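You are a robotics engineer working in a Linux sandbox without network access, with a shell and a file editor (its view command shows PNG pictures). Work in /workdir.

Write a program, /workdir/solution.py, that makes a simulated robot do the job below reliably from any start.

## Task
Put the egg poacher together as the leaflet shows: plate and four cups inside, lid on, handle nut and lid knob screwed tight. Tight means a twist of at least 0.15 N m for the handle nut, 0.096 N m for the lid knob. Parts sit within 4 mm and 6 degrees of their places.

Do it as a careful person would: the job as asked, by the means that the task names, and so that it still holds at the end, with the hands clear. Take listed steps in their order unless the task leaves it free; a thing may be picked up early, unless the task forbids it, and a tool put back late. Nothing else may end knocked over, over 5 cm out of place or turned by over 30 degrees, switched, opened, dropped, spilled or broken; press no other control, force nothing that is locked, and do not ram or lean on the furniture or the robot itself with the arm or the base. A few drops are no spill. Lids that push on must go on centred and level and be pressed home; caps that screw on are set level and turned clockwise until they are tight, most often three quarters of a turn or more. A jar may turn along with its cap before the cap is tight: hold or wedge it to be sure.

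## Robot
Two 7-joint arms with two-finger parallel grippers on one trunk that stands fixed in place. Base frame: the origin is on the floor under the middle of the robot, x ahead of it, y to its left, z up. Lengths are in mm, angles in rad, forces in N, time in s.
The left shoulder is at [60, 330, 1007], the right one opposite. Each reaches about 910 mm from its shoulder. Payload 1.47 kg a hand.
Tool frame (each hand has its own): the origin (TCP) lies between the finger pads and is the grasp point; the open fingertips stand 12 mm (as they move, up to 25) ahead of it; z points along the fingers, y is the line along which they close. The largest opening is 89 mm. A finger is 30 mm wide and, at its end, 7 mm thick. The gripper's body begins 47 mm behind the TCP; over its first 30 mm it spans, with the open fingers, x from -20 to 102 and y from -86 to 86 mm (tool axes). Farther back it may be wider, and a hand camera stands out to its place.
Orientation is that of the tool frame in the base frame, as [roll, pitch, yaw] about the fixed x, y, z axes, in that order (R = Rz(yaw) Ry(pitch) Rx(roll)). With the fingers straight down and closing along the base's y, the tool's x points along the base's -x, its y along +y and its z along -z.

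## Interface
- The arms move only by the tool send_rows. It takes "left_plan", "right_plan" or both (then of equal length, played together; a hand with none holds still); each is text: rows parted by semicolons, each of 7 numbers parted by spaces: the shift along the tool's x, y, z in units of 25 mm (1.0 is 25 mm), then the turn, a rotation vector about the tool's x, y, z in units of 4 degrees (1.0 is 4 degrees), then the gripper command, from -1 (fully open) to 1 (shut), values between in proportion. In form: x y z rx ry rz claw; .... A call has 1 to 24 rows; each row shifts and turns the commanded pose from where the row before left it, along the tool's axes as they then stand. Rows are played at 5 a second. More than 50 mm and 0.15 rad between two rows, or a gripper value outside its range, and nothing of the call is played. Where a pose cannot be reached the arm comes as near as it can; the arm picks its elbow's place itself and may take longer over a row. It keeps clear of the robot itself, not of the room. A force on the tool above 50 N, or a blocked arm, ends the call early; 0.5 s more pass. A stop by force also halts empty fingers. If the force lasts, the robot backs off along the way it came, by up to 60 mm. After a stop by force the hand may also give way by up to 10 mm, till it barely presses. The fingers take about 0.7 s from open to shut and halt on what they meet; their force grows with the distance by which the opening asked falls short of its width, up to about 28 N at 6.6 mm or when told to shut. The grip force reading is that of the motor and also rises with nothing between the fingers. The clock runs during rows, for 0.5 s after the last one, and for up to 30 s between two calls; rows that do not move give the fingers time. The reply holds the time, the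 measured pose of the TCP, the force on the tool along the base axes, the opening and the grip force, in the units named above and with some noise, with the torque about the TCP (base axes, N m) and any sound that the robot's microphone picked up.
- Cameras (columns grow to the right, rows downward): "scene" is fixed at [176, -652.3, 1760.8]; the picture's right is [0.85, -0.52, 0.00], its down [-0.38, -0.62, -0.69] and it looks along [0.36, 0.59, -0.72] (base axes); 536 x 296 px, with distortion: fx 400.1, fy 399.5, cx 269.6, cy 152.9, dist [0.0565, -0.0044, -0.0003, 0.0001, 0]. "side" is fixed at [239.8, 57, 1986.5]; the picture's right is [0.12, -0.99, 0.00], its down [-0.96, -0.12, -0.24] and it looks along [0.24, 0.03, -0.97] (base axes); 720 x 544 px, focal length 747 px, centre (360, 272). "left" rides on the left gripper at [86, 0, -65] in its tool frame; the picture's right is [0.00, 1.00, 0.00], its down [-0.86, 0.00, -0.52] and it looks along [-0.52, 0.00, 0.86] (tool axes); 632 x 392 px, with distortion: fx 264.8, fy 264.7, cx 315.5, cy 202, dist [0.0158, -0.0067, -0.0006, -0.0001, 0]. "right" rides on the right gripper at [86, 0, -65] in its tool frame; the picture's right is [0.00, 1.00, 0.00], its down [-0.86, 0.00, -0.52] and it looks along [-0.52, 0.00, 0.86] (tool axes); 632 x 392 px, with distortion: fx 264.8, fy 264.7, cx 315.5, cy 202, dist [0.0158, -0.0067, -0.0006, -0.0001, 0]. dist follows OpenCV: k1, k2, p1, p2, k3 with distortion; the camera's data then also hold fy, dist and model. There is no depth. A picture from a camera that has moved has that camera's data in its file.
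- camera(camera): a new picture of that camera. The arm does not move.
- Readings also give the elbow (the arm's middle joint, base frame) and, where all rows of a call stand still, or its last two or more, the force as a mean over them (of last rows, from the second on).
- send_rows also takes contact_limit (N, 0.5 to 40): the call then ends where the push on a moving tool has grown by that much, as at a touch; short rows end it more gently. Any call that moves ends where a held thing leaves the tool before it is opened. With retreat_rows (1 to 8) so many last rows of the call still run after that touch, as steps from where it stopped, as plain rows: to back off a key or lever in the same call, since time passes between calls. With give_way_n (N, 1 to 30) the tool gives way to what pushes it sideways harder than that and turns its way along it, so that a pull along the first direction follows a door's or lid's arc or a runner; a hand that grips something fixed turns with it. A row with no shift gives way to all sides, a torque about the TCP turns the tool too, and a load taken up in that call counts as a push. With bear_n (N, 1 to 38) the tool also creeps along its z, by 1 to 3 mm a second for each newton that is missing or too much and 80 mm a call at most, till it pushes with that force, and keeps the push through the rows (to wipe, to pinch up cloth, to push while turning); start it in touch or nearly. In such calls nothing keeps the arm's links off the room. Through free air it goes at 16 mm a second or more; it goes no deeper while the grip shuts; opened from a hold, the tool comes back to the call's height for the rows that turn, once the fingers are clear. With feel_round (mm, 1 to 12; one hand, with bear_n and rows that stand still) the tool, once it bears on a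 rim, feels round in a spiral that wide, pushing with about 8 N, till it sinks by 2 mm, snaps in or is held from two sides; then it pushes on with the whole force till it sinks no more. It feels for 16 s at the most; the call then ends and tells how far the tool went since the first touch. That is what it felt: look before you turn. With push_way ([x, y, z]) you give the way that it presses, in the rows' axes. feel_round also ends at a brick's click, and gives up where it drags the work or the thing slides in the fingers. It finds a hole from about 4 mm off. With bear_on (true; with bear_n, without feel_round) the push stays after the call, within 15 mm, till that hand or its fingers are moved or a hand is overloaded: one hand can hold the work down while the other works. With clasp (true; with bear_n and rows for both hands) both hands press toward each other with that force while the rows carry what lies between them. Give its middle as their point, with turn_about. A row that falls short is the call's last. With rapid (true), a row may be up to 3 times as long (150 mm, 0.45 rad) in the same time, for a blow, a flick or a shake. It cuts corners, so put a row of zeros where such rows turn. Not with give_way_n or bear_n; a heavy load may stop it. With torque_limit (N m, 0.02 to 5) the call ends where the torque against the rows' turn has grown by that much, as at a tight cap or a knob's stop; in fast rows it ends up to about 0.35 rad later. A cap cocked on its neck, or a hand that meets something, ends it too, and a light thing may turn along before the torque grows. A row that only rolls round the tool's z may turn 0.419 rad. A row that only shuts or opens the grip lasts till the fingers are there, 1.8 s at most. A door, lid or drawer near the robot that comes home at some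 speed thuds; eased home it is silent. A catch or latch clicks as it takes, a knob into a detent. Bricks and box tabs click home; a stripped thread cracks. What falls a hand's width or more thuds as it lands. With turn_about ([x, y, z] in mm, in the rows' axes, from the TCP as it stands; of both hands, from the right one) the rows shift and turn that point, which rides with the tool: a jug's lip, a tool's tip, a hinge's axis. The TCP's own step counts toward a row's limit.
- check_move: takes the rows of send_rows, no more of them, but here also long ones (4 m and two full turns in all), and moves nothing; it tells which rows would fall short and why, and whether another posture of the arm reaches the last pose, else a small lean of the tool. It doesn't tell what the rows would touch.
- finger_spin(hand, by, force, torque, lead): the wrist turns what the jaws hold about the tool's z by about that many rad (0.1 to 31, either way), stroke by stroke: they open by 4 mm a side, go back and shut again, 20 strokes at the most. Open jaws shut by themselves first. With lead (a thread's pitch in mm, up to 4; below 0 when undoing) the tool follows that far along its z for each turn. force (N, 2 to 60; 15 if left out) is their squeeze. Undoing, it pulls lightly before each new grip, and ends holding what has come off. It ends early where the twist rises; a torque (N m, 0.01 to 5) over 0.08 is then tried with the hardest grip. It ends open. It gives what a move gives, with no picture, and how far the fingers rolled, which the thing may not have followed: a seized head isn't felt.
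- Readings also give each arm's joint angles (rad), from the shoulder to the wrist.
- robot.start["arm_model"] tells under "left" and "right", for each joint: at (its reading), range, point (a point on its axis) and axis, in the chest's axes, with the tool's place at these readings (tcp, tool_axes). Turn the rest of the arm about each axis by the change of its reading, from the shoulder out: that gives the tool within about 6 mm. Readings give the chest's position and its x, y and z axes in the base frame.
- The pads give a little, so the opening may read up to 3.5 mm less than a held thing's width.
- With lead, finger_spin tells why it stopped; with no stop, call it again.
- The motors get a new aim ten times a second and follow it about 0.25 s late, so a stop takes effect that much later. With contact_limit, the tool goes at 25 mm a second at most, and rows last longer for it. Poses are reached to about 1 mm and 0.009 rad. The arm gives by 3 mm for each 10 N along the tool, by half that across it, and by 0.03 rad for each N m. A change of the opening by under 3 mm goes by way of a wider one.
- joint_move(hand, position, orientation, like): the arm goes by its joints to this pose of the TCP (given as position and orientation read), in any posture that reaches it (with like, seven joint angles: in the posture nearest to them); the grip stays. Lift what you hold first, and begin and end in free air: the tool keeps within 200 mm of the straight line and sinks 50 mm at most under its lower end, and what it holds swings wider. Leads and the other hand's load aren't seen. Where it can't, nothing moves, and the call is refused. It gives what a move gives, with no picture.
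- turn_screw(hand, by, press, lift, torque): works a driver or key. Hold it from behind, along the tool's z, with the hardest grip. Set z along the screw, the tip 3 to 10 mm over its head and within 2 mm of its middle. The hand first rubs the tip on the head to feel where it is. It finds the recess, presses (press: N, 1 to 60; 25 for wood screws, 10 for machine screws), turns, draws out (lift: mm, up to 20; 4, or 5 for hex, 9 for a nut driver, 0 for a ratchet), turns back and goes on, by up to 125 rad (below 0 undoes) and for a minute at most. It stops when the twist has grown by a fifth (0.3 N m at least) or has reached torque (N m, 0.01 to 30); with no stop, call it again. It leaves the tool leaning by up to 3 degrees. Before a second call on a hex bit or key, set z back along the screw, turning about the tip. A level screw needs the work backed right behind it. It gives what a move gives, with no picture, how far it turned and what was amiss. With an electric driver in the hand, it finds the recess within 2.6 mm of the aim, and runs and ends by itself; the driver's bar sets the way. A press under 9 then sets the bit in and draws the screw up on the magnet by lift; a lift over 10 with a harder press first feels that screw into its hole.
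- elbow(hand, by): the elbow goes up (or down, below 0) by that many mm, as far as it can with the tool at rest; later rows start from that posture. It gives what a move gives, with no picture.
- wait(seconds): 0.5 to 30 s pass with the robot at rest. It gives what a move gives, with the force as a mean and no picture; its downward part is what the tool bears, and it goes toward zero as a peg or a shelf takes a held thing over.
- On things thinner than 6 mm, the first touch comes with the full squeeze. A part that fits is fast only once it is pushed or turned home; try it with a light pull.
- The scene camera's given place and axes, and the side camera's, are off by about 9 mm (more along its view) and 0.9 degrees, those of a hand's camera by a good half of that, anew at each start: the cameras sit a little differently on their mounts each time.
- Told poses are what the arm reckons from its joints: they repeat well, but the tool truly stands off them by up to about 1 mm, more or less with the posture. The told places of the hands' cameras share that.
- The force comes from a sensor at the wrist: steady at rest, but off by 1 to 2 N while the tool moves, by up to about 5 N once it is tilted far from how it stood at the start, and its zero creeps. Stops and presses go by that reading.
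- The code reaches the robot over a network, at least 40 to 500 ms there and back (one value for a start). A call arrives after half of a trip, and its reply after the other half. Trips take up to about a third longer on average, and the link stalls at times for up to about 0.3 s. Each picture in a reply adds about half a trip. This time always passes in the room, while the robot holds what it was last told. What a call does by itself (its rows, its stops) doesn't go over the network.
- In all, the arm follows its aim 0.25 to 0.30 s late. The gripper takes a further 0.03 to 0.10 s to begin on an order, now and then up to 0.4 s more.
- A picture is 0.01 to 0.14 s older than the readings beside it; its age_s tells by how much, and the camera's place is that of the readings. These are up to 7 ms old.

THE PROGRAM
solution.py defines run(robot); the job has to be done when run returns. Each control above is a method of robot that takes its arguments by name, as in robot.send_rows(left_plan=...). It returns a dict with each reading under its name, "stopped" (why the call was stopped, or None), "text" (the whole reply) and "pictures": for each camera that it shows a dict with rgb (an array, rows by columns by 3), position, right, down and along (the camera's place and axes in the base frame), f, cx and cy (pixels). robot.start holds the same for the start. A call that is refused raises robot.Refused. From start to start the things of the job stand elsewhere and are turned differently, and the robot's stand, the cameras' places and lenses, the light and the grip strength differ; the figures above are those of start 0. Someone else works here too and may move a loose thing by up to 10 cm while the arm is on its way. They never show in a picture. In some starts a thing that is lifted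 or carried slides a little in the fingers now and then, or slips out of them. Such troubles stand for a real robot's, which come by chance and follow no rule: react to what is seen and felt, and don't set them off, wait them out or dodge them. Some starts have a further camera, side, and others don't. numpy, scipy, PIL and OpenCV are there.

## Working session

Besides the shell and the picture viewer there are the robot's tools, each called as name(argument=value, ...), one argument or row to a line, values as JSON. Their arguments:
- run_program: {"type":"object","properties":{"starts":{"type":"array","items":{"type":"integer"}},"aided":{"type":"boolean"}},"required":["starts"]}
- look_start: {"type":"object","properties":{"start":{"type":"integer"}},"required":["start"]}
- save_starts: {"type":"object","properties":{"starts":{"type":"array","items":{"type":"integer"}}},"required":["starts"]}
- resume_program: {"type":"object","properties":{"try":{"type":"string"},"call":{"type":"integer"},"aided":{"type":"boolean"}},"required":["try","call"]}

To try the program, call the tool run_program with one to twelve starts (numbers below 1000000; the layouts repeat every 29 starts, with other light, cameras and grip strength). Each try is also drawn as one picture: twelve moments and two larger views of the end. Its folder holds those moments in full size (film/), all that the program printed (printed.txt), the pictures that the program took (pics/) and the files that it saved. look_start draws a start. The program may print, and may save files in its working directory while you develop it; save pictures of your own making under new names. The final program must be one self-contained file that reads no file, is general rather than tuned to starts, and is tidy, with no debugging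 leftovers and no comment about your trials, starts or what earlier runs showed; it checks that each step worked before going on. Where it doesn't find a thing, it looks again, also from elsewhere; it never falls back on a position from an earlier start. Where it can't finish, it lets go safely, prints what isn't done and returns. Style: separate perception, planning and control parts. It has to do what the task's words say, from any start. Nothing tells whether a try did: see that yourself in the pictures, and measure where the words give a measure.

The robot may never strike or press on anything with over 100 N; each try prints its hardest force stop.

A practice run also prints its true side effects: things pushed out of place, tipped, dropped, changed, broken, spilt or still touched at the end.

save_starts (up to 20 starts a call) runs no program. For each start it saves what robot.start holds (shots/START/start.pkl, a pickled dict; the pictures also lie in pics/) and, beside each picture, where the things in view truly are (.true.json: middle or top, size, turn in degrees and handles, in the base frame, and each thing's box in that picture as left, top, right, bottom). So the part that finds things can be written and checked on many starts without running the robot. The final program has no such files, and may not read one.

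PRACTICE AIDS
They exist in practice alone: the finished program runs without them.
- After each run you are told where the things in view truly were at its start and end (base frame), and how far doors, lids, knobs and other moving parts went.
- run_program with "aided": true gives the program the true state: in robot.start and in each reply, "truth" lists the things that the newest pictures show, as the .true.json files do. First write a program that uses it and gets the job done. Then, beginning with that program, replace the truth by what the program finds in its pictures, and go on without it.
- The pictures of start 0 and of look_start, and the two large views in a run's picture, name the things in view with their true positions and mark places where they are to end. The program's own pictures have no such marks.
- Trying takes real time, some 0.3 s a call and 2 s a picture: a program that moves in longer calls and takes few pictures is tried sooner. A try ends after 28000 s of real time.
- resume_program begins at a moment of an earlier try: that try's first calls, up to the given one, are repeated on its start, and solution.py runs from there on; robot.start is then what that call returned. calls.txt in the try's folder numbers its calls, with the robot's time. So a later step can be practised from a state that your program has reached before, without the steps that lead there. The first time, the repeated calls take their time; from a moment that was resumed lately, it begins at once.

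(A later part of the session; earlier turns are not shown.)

```bash
cd /workdir; ls; ls runs | tail -15; wc -l dev/parts/*.py
```

```text
dev
pics
runs
shots
solution.py
start0
027_start158
027_start163
027_start165
028_start200
028_start203
028_start205
028_start207
028_start210
028_start212
028_start214
028_start217
028_start219
028_start221
028_start223
028_start226
   123 dev/parts/00_head.py
   154 dev/parts/04_solids.py
    65 dev/parts/05_models.py
    47 dev/parts/06_hand.py
    58 dev/parts/07_steps.py
   243 dev/parts/10_view.py
   116 dev/parts/11_fit.py
   184 dev/parts/12_find.py
   140 dev/parts/15_scene.py
    85 dev/parts/16_track.py
    83 dev/parts/20_kin.py
   100 dev/parts/22_grips.py
   253 dev/parts/24_plan.py
   128 dev/parts/30_control.py
   185 dev/parts/32_look.py
   145 dev/parts/34_skills.py
   183 dev/parts/40_job.py
  2292 total
```

```bash
cd /workdir/dev; cat parts/40_job.py parts/34_skills.py
```

```text
# ======================================================================================
# The job
# ======================================================================================

class Job:
    """Follows the leaflet, checking each step and trying it again if need be."""

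    ATTEMPTS = 12

    def __init__(self, robot):
        link = Link(robot)
        self.arms = [Arm(link, side) for side in SIDES]
        self.scene = survey(self.arms)
        self.mover = Mover(self.scene, self.arms)
        self.lookout = Lookout(self.scene, self.arms, self.mover)
        self.hands = Hands(self.scene, self.mover, self.lookout)
        self.done = set()

    def assemble(self):
        self._persist(self._prepare)
        for step in STEPS:
            self._persist(self._fit_all, step)

    def _persist(self, action, *arguments):
        for attempts_left in reversed(range(self.ATTEMPTS)):
            try:
                self.empty_hands()
                for arm in sorted(self.arms, key=lambda arm: arm.at_home):
                    if arm.tangled:
                        self.mover.untangle(arm)
                return action(*arguments)
            except Trouble as trouble:
                self.lookout.doubt()
                for arm in self.arms:
                    if not arm.at_home:
                        arm.back_off()
                if not attempts_left:
                    raise
                print(f"Trying again: {trouble}.")

    def empty_hands(self):
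        for arm in self.arms:
            for thing in self.scene.riders(arm):
                self._put_down(arm, thing)

    def _planner(self, thing, step=None):
        return TransferPlanner(self.scene, self.arms, thing, step)

    def _prepare(self):
        """Draws the pan within reach, and clears the place under its handle."""
        pan = self.scene.the(PAN)
        stud = pan.pose @ (PAN_STUD + 70 * Z)
        self.lookout.measure_assembly(nearest_arm(self.arms, stud), stud)
        self._draw_pan_near()
        for thing in self.scene.without(pan, self.scene.the(HANDLE)).things:
            if cKDTree(handle_place(self.scene)[:, :2]).query(thing.points[:, :2])[0].min() < 10:
                self.lookout.locate(thing)
                self._park(thing)

    def _draw_pan_near(self):
        pan = self.scene.the(PAN)
        plan = screwing_strain(self.arms, pan.pose) > 1.2 and self._planner(pan).sliding()
        if plan:
            self.hands.slide(pan, plan)
            self.lookout.measure_assembly(arm_by_the_stud(self.arms, pan.pose), pan.pose @ (PAN_STUD + 70 * Z))

    def _put_down(self, arm, thing, step=None):
        for way_up in (Pose(), arm.taken_from):
            if goal := self._planner(thing, step).putting_down(arm, arm.grip, way_up):
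                return self.hands.put_down(arm, thing, goal)
        raise Trouble(f"there is no place to put the {thing.part.name} down")

    def _park(self, thing, step=None):
        """Stands a thing upright on a free spot, by way of the other hand if it lies too far over."""
        match self._planner(thing, step).righting():
            case Transfer() as plan:
                self.hands.pick(thing, plan)
                self.hands.put_down(plan.arm, thing, plan.goal)
            case giving, taking:
                self.hands.hand_over(thing, giving, taking)
                self._put_down(taking.arm, thing, step)
            case _:
                raise Trouble(f"no way was found to take the {thing.part.name}")

    def _fit_all(self, step):
        while waiting := [thing for thing in self.scene.all(step.part) if thing not in self.done]:
            host = self.scene.the(step.host)
            self._fit(min(waiting, key=lambda thing: level_distance(thing.middle, host.middle)), host, step)

    def _fit(self, thing, host, step):
        if thing.host is not host:
            self._draw_pan_near()
            self.lookout.locate(thing)
            if step.accepts(host.pose.inverse() @ thing.pose):
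                thing.attach(host)
        if thing.host is not host:
            arm = self._put_on(thing, host, step)
        elif step.thread:
            arm = self._screw_again(thing, step)
        else:
            arm = nearest_arm(self.arms, thing.middle)
        self._check(arm, thing, step)
        self.done.add(thing)

    def _plan_fitting(self, thing, step):
        """Finds a way to fit the thing, parking it first where that makes it easier."""
        for most_cost in (4, DEAD_END, DEAD_END, DEAD_END):
            plan = self._planner(thing, step).fitting()
            if plan and plan.cost < most_cost:
                return plan
            self._park(thing, step)
            self.lookout.locate(thing)
        raise Trouble(f"no way was found to fit the {thing.part.name}")

    def _put_on(self, thing, host, step):
        plan = self._plan_fitting(thing, step)
        if self.lookout.assembly_seen_by is not plan.arm:
            seat = host.pose.inverse() @ plan.goal
            self.lookout.measure_assembly(plan.arm, plan.goal.p)
            plan.goal = host.pose @ seat
        self.hands.pick(thing, plan)
        self.hands.seat(thing, plan, step)
        self.hands.release(plan.arm, thing, Pose(thing.pose.p, plan.goal.R).at_height(plan.goal.p[2] + step.thread), host)
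        if step.thread:
            self._screw(thing, plan, step)
        plan.arm.back_off()
        return plan.arm

    def _screw(self, thing, plan, step):
        helper = next(arm for arm in self.arms if arm is not plan.arm)
        hold = step.steadied and self._planner(thing.host).holding(helper, thing.pose.p)
        with self.hands.holding(thing.host, hold) if hold else contextlib.nullcontext():
            self.hands.screw(thing, plan, step)

    def _screw_again(self, thing, step):
        self._check(nearest_arm(self.arms, thing.middle), thing, step, step.thread)
        plan = self._planner(thing, step).fitting()
        if plan is None:
            raise Trouble(f"the {thing.part.name} is out of reach")
        self.hands.approach(thing, plan)
        self._screw(thing, plan, step)
        plan.arm.back_off()
        return plan.arm

    def _check(self, arm, thing, step, may_stand_off=0.0):
        """Looks whether the thing and its like sit on their seats; any that does not counts as loose again."""
        thing.local = step.nearest_seat(thing.local).shifted(may_stand_off / 2 * Z)
        views = self.lookout.measure_assembly(arm, thing.pose.p)
        for other in [thing] + [other for other in self.scene.all(thing.part) if other in self.done]:
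            fit = track(views, self.scene, other, (1.5, 1.5, 1.5 + step.thread / 3, 3, 3, 3), other.pose)
            if other is thing or fit.count > 200:
                other.pose = fit.pose
                if certainty(fit) < STILL_THERE or not step.accepts(other.local):
                    other.attach(None)
                    self.done.discard(other)
                    raise Trouble(f"the {thing.part.name} does not sit right")
        if step.thread and step.misfit(thing.local)[1] > 2 + may_stand_off:
            raise Trouble(f"the {thing.part.name} is not screwed down")

    def stand_clear(self):
        """Puts down what is still held, and takes the hands back to where they began."""
        for arm in self.arms:
            with contextlib.suppress(Trouble):
                self.empty_hands()
                self.mover.go_home(arm)
        for arm in self.arms:
            with contextlib.suppress(Trouble):
                self.mover.travel(arm, arm.first_pose, alone=False)


def run(robot):
    try:
        job = Job(robot)
    except Trouble as trouble:
        print(f"Nothing was fitted: {trouble}.")
        return
    try:
        job.assemble()
    except Trouble as trouble:
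        undone = [thing.part.name for step in STEPS for thing in job.scene.all(step.part) if thing not in job.done]
        print(f"Not fitted: {', '.join(undone)}; {trouble}.")
    finally:
        job.stand_clear()
# ======================================================================================
# Control: handling the parts
# ======================================================================================

class Hands:
    """Picks things up, puts them down, seats them and screws them on."""

    PECKS = np.vstack([0 * X, 1.3 * towards(full_circle(6)), 2.6 * towards(full_circle(10))])

    def __init__(self, scene, mover, lookout):
        self.scene, self.mover, self.lookout = scene, mover, lookout

    def approach(self, thing, plan, alone=True):
        """Brings the open fingers round a thing, looking twice on the way that it is still there."""
        arm, grip, handed = plan.arm, plan.grip, isinstance(thing.host, Arm)
        arm.asked_opening = grip.hold.width + plan.gap
        self.mover.travel(arm, (thing.pose @ grip.pose).backed(HOVER), alone and not handed)
        for back in (12, 0):
            self.lookout.confirm(arm, thing, np.full(6, 1.5) if handed else (1.5, 1.5, 0.2, 0.3, 0.3, 1.5))
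            tool = (thing.pose @ grip.pose).backed(back)
            if not arm.move(tool, step=5 if back else 2, contact_limit=4):
                arm.move(arm.aim.backed(1.0))
                if norm(arm.pose.p - tool.p) > 4:
                    raise Trouble(f"the hand met something on its way to the {thing.part.name}")
        arm.settle(tool.at_height(arm.aim.p[2]))

    def _shut(self, thing, plan):
        hold = plan.grip.hold
        if abs(plan.arm.set_opening(max(hold.width - hold.squeeze, 0)) - hold.width) > 4:
            plan.arm.set_opening(hold.width + plan.gap)
            raise Trouble(f"the fingers did not close on the {thing.part.name}")

    def grasp(self, thing, plan):
        arm, grip = plan.arm, plan.grip
        self.approach(thing, plan)
        self._shut(thing, plan)
        arm.grip, arm.taken_from = grip, thing.pose
        thing.attach(arm)
        thing.local = thing.local.shifted((FINGER_OFFSET - thing.local @ grip.centre) * Y)

    def pick(self, thing, plan):
        arm = plan.arm
        self.grasp(thing, plan)
        shift = way_out(self.scene, arm, thing)
        if shift.any():
            arm.play(arm.through([arm.aim.shifted(4 * Z), arm.aim.shifted(4 * Z + shift)], step=8))
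        arm.move(arm.chain.drawn_in(arm.aim.shifted(25 * Z)), step=8)

    def release(self, arm, thing, pose, host=None):
        """Lets go of a thing, which is then expected at that pose."""
        thing.host = host
        thing.pose = pose
        arm.set_opening(arm.grip.hold.width + 7)

    def put_down(self, arm, thing, goal):
        tool = goal @ arm.grip.pose
        self.mover.travel(arm, tool.shifted(20 * Z))
        arm.move(tool.shifted(-4 * Z), step=1.5, contact_limit=3)
        self.mover.check_load(arm)
        self.release(arm, thing, goal)
        arm.back_off()

    def hand_over(self, thing, giving, taking):
        self.pick(thing, giving)
        self.mover.travel(giving.arm, giving.goal @ giving.grip.pose)
        self.lookout.in_hand(giving.arm, thing)
        self.mover.travel(taking.arm, (thing.pose @ taking.grip.pose).backed(2 * HOVER), alone=False)
        self.grasp(thing, taking)
        giving.arm.set_opening(giving.grip.hold.width + 16)
        giving.arm.back_off(2 * HOVER)

    def slide(self, thing, plan):
        self.grasp(thing, plan)
        plan.arm.move(plan.arm.aim.shifted((plan.goal.p - thing.pose.p) * [1, 1, 0]), step=4, contact_limit=15)
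        self.release(plan.arm, thing, Pose.upright(thing.pose.p, thing.pose.yaw).at_height(plan.goal.p[2]))
        plan.arm.back_off()

    def seat(self, thing, plan, step):
        """Brings a held thing over its seat and lowers it in, trying beside the spot where it catches."""
        arm = plan.arm
        self.mover.travel(arm, (plan.goal @ plan.grip.pose).shifted(step.hover * Z))
        self.lookout.confirm_assembly(self.lookout.in_hand(arm, thing))
        tool = plan.goal @ thing.local.inverse()
        if step.thread:
            tool = plan.goal @ Pose(R=plan.grip.pose.R) @ Pose(-thing.local.p)
        height = step.entry + 1
        for nudge in self.PECKS:
            above = tool.shifted(nudge + (height + 2.5) * Z)
            arm.play(arm.through([arm.aim.at_height(max(arm.aim.p[2], above.p[2])), above], step=5))
            arm.settle(above)
            if arm.move(arm.aim.at_height(tool.p[2] - 6), step=1.2, contact_limit=step.push):
                raise Trouble(f"the {thing.part.name} did not meet its seat")
            self.mover.check_load(arm)
            height = arm.pose.p[2] - tool.p[2]
            if height < step.slack:
                return
        raise Trouble(f"the {thing.part.name} would not go in")

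    @contextlib.contextmanager
    def holding(self, thing, plan):
        """Keeps a thing still with one hand while the other one works on it."""
        try:
            self.approach(thing, plan, alone=False)
            self._shut(thing, plan)
            yield
        finally:
            plan.arm.set_opening(plan.grip.hold.width + plan.gap)
            plan.arm.back_off()

    def screw(self, thing, plan, step):
        """Runs a part that sits on its stud, between the open fingers, down the thread and tightens it."""
        arm, host = plan.arm, self.scene.the(step.host)
        self._centre_on(thing, plan)
        left = 2 * np.pi * step.thread / THREAD_PITCH - 0.6
        while left > 0.3:
            rolled, stop = arm.spin(by=min(left, 20.0), lead=THREAD_PITCH, torque=0.08)
            left = 0 if stop else left - max(rolled, 1.0)
        thing.pose = Pose(arm.pose @ FINGER_OFFSET).at_height((host.pose @ step.seats[0]).p[2])
        tight_strokes = (twist for twist in self._strokes(thing, plan, step) if twist >= step.twist)
        proofs = list(itertools.islice(tight_strokes, 3))
        arm.set_opening(plan.grip.hold.width + 9)
        arm.aim = arm.pose
        if len(proofs) < 3:
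            raise Trouble(f"the {thing.part.name} did not come tight")

    def _centre_on(self, thing, plan):
        """Sets the open fingers evenly round a part on its stud."""
        self.lookout.confirm(plan.arm, thing, (1, 1, 0.2, 0.3, 0.3, 0))
        tool = Pose(thing.pose.p + plan.grip.pose.p[2] * Z, tool_axes(plan.arm.aim.yaw)) @ Pose(-FINGER_OFFSET)
        plan.arm.move(tool, step=2)
        plan.arm.settle(tool)

    def _strokes(self, thing, plan, step):
        """Turns the part on in short strokes with the hardest grip; gives the twist at rest after each."""
        arm, pressing = plan.arm, {"bear_n": step.press} if step.press else {}
        for _ in range(5):
            arm.set_opening(plan.grip.hold.width + 9)
            arm.aim = arm.pose
            arm.move(Pose(arm.aim.p, tool_axes(arm.chain.bearing(arm.aim.p) + 30 * DEG)))
            self._centre_on(thing, plan)
            idle = arm.torque[2]
            self._shut(thing, plan)
            for _ in range(15):
                arm.play(3 * [arm.aim] + 2 * [arm.aim @ Pose(R=rotation(10 * DEG * Z))], **pressing)
                yield arm.torque[2] - idle
```

```bash
cd /workdir/dev; cat parts/22_grips.py parts/24_plan.py
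```

```text
# ======================================================================================
# Planning: grips, transfers, viewpoints and routes
# ======================================================================================

HOVER = 50.0
DEAD_END = 20.0


@dataclass(frozen=True)
class Grip:
    """The tool's pose in a part's frame as it pinches one of its holds, and the centre of the pinch."""

    pose: Pose
    hold: Hold
    centre: tuple


class Grips:
    """All the ways to pinch a part: from each side, pitched about the closing line, off centre or shallow."""

    PITCHES = np.r_[-5, 5, np.arange(-170, 181, 10)] * DEG

    def __init__(self, part):
        self.all, costs, centred = [], [], []
        for hold in part.holds:
            rolls = (0, np.pi) if np.cross(hold.centre, part.axis).any() else (0,)
            for side, pitch, roll, aside, shallow in itertools.product(hold.sides, self.PITCHES, rolls, (0, -8, 8), (0, 1)):
                frame = Pose(R=rotation(side * DEG * part.axis)) @ Pose(hold.centre, rotation(Y * pitch) @ tool_axes(roll))
                tip = hold.depth * (0.4 if shallow else 1)
                tool = frame @ Pose(aside * X + (tip - tip_reach(hold.width)) * Z - FINGER_OFFSET)
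                self.all.append(Grip(tool, hold, tuple(frame.p)))
                costs.append(hold.cost + 1.0 * bool(aside) + 2.0 * shallow)
                centred.append(not aside)
        self.matrices = np.array([grip.pose.matrix for grip in self.all])
        self.costs = np.array(costs)
        self.for_fitting = np.array([grip.hold.for_fitting for grip in self.all])
        self.coaxial = np.array(centred) & (self.leans(Pose()) < DEG)

    def leans(self, pose):
        """How far each grip has the fingers from straight down when the part has that pose."""
        return np.arccos(np.clip(-self.matrices[:, :3, 2] @ pose.R[2], -1, 1))


grips_of = cache(Grips)


@cache
def fouls_part(part, grip):
    """Whether the hand would meet the part elsewhere than with its pads."""
    return any_within(grip.pose.inverse() @ part.surface, hand_boxes(grip.hold.width + 1, grip.hold.width + 6), -0.8)


class Site:
    """A place where an arm is to take or leave a part, among the things that stand near."""

    GAPS = ((20, 0.0), (12, 0.6), (6, 2.0))

    def __init__(self, scene, chain, pose):
        self.scene, self.chain, self.pose = scene, chain, pose
        self._rooms = {}

    @cached_property
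    def obstacles(self):
        points = self.scene.points
        distance = level_distance(points, self.pose.p)
        return points[(distance < 450) & (points[:, 2] > self.pose.p[2] - 10 + (distance - 300).clip(0) / 4)]

    def _has_room(self, tool, width, gap):
        boxes = hand_boxes(width, width + gap)
        lattice = tool @ box_points(boxes, 3)
        if (lattice[:, 2] - self.scene.ground(lattice, 3)).min() < 0.9:
            return False
        return not any_within(tool.inverse() @ self.obstacles, boxes - [HOVER * Z, 0 * Z], (gap / 5, gap / 5, 0.9))

    def room(self, grip):
        """The widest gap that the fingers can come in with, and a cost for its narrowness."""
        if grip not in self._rooms:
            tool = self.pose @ grip.pose
            gaps = (entry for entry in self.GAPS if self._has_room(tool, grip.hold.width, entry[0]))
            self._rooms[grip] = next(gaps, (0, np.inf))
        return self._rooms[grip]

    def in_reach(self, grip):
        tool = self.pose @ grip.pose
        wrist = self.chain.wrist(tool.p, tool.z)
        return (wrist[2] > self.scene.board.p[2] + 85 and norm(self.obstacles - wrist).min(initial=np.inf) > 85
                and self.chain.posture(tool) is not None)


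def cheapest(costs, surcharge, patience=600, possible=lambda row: True):
    """The least total and its index, where `surcharge(*index, budget)` is too dear to work out for all of them."""
    best = (np.inf, None)
    for index in zip(*np.unravel_index(np.argsort(costs, axis=None), costs.shape)):
        if costs[index] >= best[0] - 0.05 or not patience:
            break
        if possible(index[0]):
            total, patience = costs[index] + surcharge(*index, best[0] - 0.05 - costs[index]), patience - 1
            if total < best[0]:
                best = (total, index)
    return best
@dataclass
class Transfer:
    """An arm takes a thing by a grip, with the fingers `gap` wider than it, to bring it to a goal."""

    arm: "Arm"
    grip: Grip
    gap: float
    goal: Pose
    cost: float


def best_of(plans):
    return min(filter(None, plans), key=lambda plan: plan.cost, default=None)


def nearest_arm(arms, point):
    return min(arms, key=lambda arm: level_distance(point, arm.chain.shoulder))


def arm_by_the_stud(arms, pan_pose):
    """The arm that can work on the pan's stud while the other one holds the far rim."""
    return max(arms, key=lambda arm: arm.outward @ pan_pose.x)


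def screwing_strain(arms, pan_pose):
    """How awkward it is to stand a hand straight over the worse of the pan's two screws."""
    nut, knob = (Pose(pan_pose @ top, tool_axes(0)).matrix for top in (PAN_STUD + 160 * Z, 200 * Z))
    return max(arm_by_the_stud(arms, pan_pose).chain.strain(nut), min(arm.chain.strain(knob) for arm in arms))


def handle_place(scene):
    """Points of the handle as it will stand out from the pan."""
    return scene.the(PAN).pose @ HANDLE_STEP.seats[0] @ HANDLE.surface


def hand_bulk(chain, tool):
    """Points through the open hand and round the wrist."""
    wrist = chain.wrist(tool.p, tool.z)
    return np.vstack([tool @ box_points(hand_boxes(20, 89), 4), box_points(np.array([[wrist - 60, wrist + 60]]), 3)])


def hands_clash(first, second):
    boxes = [hand_boxes(grip.hold.width, grip.hold.width + 16) for grip in (first, second)]
    between = first.pose.inverse() @ second.pose
    return (any_within(between @ box_points(boxes[1], 5), boxes[0], 3.5)
            or any_within(between.inverse() @ box_points(boxes[0], 5), boxes[1], 3.5))


class TransferPlanner:
    """Plans how to move one thing on towards the seats of a step, in the scene as it is now."""

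    def __init__(self, scene, arms, thing, step=None):
        self.scene, self.arms, self.step = scene.without(thing), arms, step
        sunk = (scene.ground(thing.points, -4) - thing.points[:, 2]).max()
        self.scene.board = scene.board.shifted(-np.clip(sunk, 0, 3) * Z)
        self.part, self.pose, self.middle, self.grips = thing.part, thing.pose, thing.middle, grips_of(thing.part)
        self.riders, self.seats = scene.riders(thing), step.free_seats(self.scene) if step else []
        self.fitters = [arm_by_the_stud(arms, scene.the(PAN).pose)] if step and step.steadied else arms
        self.site = cache(lambda arm, pose, rise=0: Site(self.scene, arm.chain, pose.shifted(rise * Z)))

    def _transfer(self, arm, pose, allowed, goals, goal_costs=0.0, rises=(0, 20)):
        """The best grip, of those allowed, by which the arm gets the thing from that pose to one of the goals."""
        grips, start, leans = self.grips, self.site(arm, pose), self.grips.leans(goals[0])
        usable = np.flatnonzero(allowed & (leans < 65 * DEG))
        taking = (grips.costs + leans)[usable] + arm.chain.strain(pose.matrix @ grips.matrices[usable])
        leaving = np.max([[arm.chain.strain(goal.shifted(rise * Z).matrix @ grips.matrices[usable]) for goal in goals]
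                          for rise in rises], 0)

        def surcharge(row, column, budget):
            grip, end = grips.all[usable[row]], self.site(arm, goals[column], rises[0])
            if np.isinf(end.room(grip)[1]) or fouls_part(self.part, grip):
                return np.inf
            cost = start.room(grip)[1] + end.room(grip)[1] / 4
            return cost if cost < budget and end.in_reach(grip) and start.in_reach(grip) else np.inf

        cost, index = cheapest(taking[:, None] + leaving.T + goal_costs, surcharge, 600 * len(goals),
                               lambda row: start.room(grips.all[usable[row]])[0])
        if index is None:
            return None
        grip = grips.all[usable[index[0]]]
        return Transfer(arm, grip, start.room(grip)[0], goals[index[1]], cost)

    def fitting(self, pose=None):
        """How to take the thing, from where it lies or from that pose, straight to a seat."""
        allowed = self.grips.for_fitting & (self.grips.coaxial if self.step.twist else self.grips.leans(Pose()) < 25 * DEG)
        return best_of(self._transfer(arm, pose or self.pose, allowed, self.seats, rises=(self.step.slack / 2, self.step.hover))
                       for arm in self.fitters)

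    def _parking_places(self, arm, way_up):
        """For one free spot after another, the handiest first: poses of the thing there, the same way up as that pose."""
        lie = Pose(R=way_up.R) @ Pose(-self.part.middle)
        lie = lie.shifted(-(lie @ self.part.surface)[:, 2].min() * Z)
        near, radius = self.seats[0].p if self.seats else self.middle, self.part.box[1, 1]
        taken = cKDTree(np.vstack([self.scene.points, handle_place(self.scene)])[:, :2])
        spots = Grid((320, -520), (740, 520), 20).points().reshape(-1, 3)
        spots[:, 2] = self.scene.ground(spots)
        stretches = [level_distance(spots, user.chain.shoulder) for user in (arm, nearest_arm(self.fitters, near))]
        costs = ((level_distance(spots, self.middle) + level_distance(spots, near)) / 500
                 + np.maximum(70 + radius - taken.query(spots[:, :2])[0], 0) / 30
                 + sum((np.maximum(abs(stretch - 510) - 70, 0) / 60) ** 2 for stretch in stretches))
        costs[self.scene.ground(spots, radius + 20) != self.scene.ground(spots, -radius)] = np.inf

        def has_room(points):
            return (points[:, 0].min() > COUNTER_FRONT and taken.query(points[:, :2])[0].min() > 20
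                    and np.ptp([self.scene.ground(points, margin) for margin in (0, 10)]) == 0)

        while np.isfinite(costs.min()):
            spot = spots[costs.argmin()]
            poses = [Pose.upright(spot, yaw) @ lie for yaw in full_circle(12)]
            poses = [pose for pose in poses if has_room(pose @ self.part.surface[::5])]
            costs[level_distance(spots, spot) < (70 if poses else 25)] = np.inf
            if poses:
                yield poses

    def _onward_costs(self, poses):
        """What it would cost to fit the thing from each of these poses, which differ only in their yaw."""
        plans = [self.fitting(pose) for pose in (poses if self.part.features else poses[:1]) if self.step]
        return np.array([plan.cost if plan else DEAD_END for plan in plans] or [0.0])

    def parking(self, way_up=Pose()):
        """How to put the thing on a free spot, if possible one from which it is then easy to fit."""
        plans = []
        for arm in self.arms:
            for goals in itertools.islice(self._parking_places(arm, way_up), 3):
                if self._transfer(arm, self.pose, True, goals):
                    plans.append(self._transfer(arm, self.pose, True, goals, self._onward_costs(goals)))
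                    if plans[-1] and plans[-1].cost < DEAD_END:
                        break
        return best_of(plans)

    def righting(self):
        """A transfer or a handover that stands the thing upright; failing that, one that leaves it less far over or elsewhere."""
        tilts = [tilt * DEG for tilt, _ in self.part.tilts if 30 < tilt < self.pose.tilt / DEG - 10]
        ways = [self.pose.turned(swing(self.pose.z, Z) * (1 - tilt / self.pose.tilt)) for tilt in tilts] + [self.pose]
        return self.parking() or self.handover() or next(filter(None, map(self.parking, ways)), None)

    def putting_down(self, arm, grip, way_up):
        """Where the arm, which holds the thing by that grip, can leave it."""
        for goals in itertools.islice(self._parking_places(arm, way_up), 12):
            sites = [self.site(arm, goal) for goal in goals]
            costs = np.array([arm.chain.strain((site.pose @ grip.pose).matrix) + site.room(grip)[1] for site in sites])
            if np.isfinite(costs.min()):
                _, index = cheapest(costs + self._onward_costs(goals), lambda i, _: 0 if sites[i].in_reach(grip) else np.inf)
                if index:
                    return goals[index[0]]
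        return None

    def handover(self):
        """Two transfers that meet in the air, after which the second arm holds the thing from its top."""
        grips, giver = self.grips, nearest_arm(self.arms, self.middle)
        taker, start = next(arm for arm in self.arms if arm is not giver), self.site(giver, self.pose)
        taking = grips.costs + giver.chain.strain(self.pose.matrix @ grips.matrices)
        firsts, seconds = np.flatnonzero(np.isfinite(taking)), np.flatnonzero(grips.coaxial & (grips.costs <= 2))
        lever = np.array([norm(grip.hold.centre - self.part.middle) / 100 for grip in grips.all])

        def surcharge(row, column, budget):
            first, second = grips.all[firsts[row]], grips.all[seconds[column]]
            if start.room(first)[1] >= budget or fouls_part(self.part, first) or hands_clash(first, second):
                return np.inf
            return start.room(first)[1] if start.in_reach(first) and self._meeting({giver: first, taker: second}) else np.inf

        cost, index = cheapest((taking + lever)[firsts, None] + (grips.costs + lever)[seconds], surcharge, 40000,
                               lambda row: start.room(grips.all[firsts[row]])[0])
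        if index is None:
            return None
        first, second = grips.all[firsts[index[0]]], grips.all[seconds[index[1]]]
        meeting = self._meeting({giver: first, taker: second})
        return Transfer(giver, first, start.room(first)[0], meeting, cost), Transfer(taker, second, 16, meeting, cost)

    def _meeting(self, grips):
        """A pose of the thing, low in front of the robot, at which both arms can hold it by their grips."""
        left, right = (grips[arm].pose for arm in self.arms)
        across = Pose(R=rotation(swing(unit(left.z - right.z), -Y))) @ Pose(-(left.p + right.p) / 2)
        skyline, poses = self.scene.skyline(20), []

        def tools(pose, *backs):
            return [(arm.chain, (pose @ grip.pose).backed(back)) for arm, grip in grips.items() for back in backs]

        for x, roll in itertools.product((420, 480, 540), full_circle(12)):
            pose = Pose((x, 0, 0), rotation(Y * roll)) @ across
            bulk = [hand_bulk(*tool) for tool in tools(pose, 0, HOVER)] + [pose @ self.part.surface]
            poses.append(pose.shifted((skyline.shortfall(np.vstack(bulk)) + 45) * Z))
        costs = [pose.p[2] / 15 + sum(chain.strain(tool.matrix, 100 * DEG) for chain, tool in tools(pose, 0, 2 * HOVER))
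                 for pose in poses]

        def surcharge(i, _):
            return 0 if all(chain.posture(tool) is not None for chain, tool in tools(poses[i], 0, 2 * HOVER)) else np.inf

        _, index = cheapest(np.array(costs), surcharge)
        return poses[index[0]] if index else None

    def holding(self, arm, busy_spot):
        """How the arm can hold the thing still, well away from a spot where the other hand works."""
        far = level_distance((self.pose.matrix @ self.grips.matrices)[:, :3, 3], busy_spot) > 195
        return self._transfer(arm, self.pose, far, [self.pose])

    def sliding(self):
        """How to slide the pan the shortest way to where its screws are well within reach."""
        others = cKDTree(self.scene.without(*self.riders).points[:, :2])
        load = np.vstack([self.pose @ PAN.surface] + [rider.points for rider in self.riders])[::3]
        for shift in sorted(Grid((-200, -200), (200, 200), 10).points().reshape(-1, 3), key=norm)[1:]:
            if screwing_strain(self.arms, self.pose.shifted(shift)) > 0.5:
                continue
            if all(others.query((load + share * shift)[:, :2])[0].min() > 4 for share in (0.5, 1)):
                in_line = abs(self.grips.matrices[:, :3, 1] @ self.pose.R.T @ unit(shift)) > 0.7
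                return best_of(self._transfer(arm, self.pose, in_line, [self.pose.shifted(shift)]) for arm in self.arms)
        return None


def viewpoints(scene, arm, target, screen, distance, count):
    """Tool poses from which the hand's camera has the target in sight from unlike directions."""
    skyline, bearing, candidates, chosen = scene.skyline(45), arm.chain.bearing(target), [], []
    for twist, lean, aside in itertools.product(np.arange(-120, 121, 30) * DEG, np.arange(0, 46, 15) * DEG, (0, 0.3)):
        axes = Pose(R=tool_axes(bearing + twist, lean_towards(towards(bearing), lean)))
        camera = axes @ CAMERA_ON_TOOL
        tool = axes.shifted(target - distance * unit(camera.z - aside * camera.y) - camera.p)
        lift = max(skyline.shortfall(hand_bulk(arm.chain, tool)) + 15, 0)
        tool = tool.shifted(lift * Z)
        eye = tool @ CAMERA_ON_TOOL.p
        hidden = screen.hides(target + 12 * towards(full_circle(6)), eye).mean()
        cost = arm.chain.strain(tool.matrix) / 2 + lift / 40 + aside + 6 * hidden
        if np.isfinite(cost):
            candidates.append((cost, tool, unit(eye - target)))
    while candidates and len(chosen) < count:
        candidates.sort(key=lambda c: c[0] + sum(5 * max(1 - norm(c[2] - other[2]) / 0.8, 0) for other in chosen))
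        best = candidates.pop(0)
        if arm.chain.posture(best[1]) is not None:
            chosen.append(best)
    return sorted((tool for _, tool, _ in chosen), key=arm.chain.twist, reverse=bool(arm.chain.twist(arm.aim) > 0))


def way_out(scene, arm, thing):
    """The shortest level shift that takes a hand and the thing in it from under whatever overhangs them."""
    others = scene.without(thing)
    relief, obstacles = others.relief(3), cKDTree(others.points)
    bulk = np.vstack([thing.points, arm.pose @ box_points(hand_boxes(arm.opening, arm.opening), 4)]) + 4 * Z
    if (others.relief().under(bulk) > bulk[:, 2] + 15).sum() > 12:
        for shift in sorted(Grid((-60, -60), (60, 60), 6).points().reshape(-1, 3), key=norm):
            gaps = (obstacles.query(bulk + share * shift, distance_upper_bound=3)[0].min() for share in np.linspace(1, 0.2, 9))
            if relief.shortfall(bulk + shift) < 15 and all(gap > 2 for gap in gaps):
                return shift
    return np.zeros(3)


def route(scene, arm, goal):
    """Waypoints to the goal that keep the hand and its load just above everything on the way."""
    load = scene.riders(arm)
    skyline = scene.without(*[thing for thing in scene.things if isinstance(thing.host, Arm)]).skyline(45)
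    top = -np.inf
    for pose in [arm.aim] + arm.chain.path(arm.aim, goal, 16):
        bulk = [hand_bulk(arm.chain, pose)] + [pose @ thing.local @ thing.part.surface for thing in load]
        top = max(top, pose.p[2] + skyline.shortfall(np.vstack(bulk)) + 14)
    return [arm.chain.drawn_in(pose.at_height(top)) for pose in (arm.aim, goal) if pose.p[2] < top - 3] + [goal]
```

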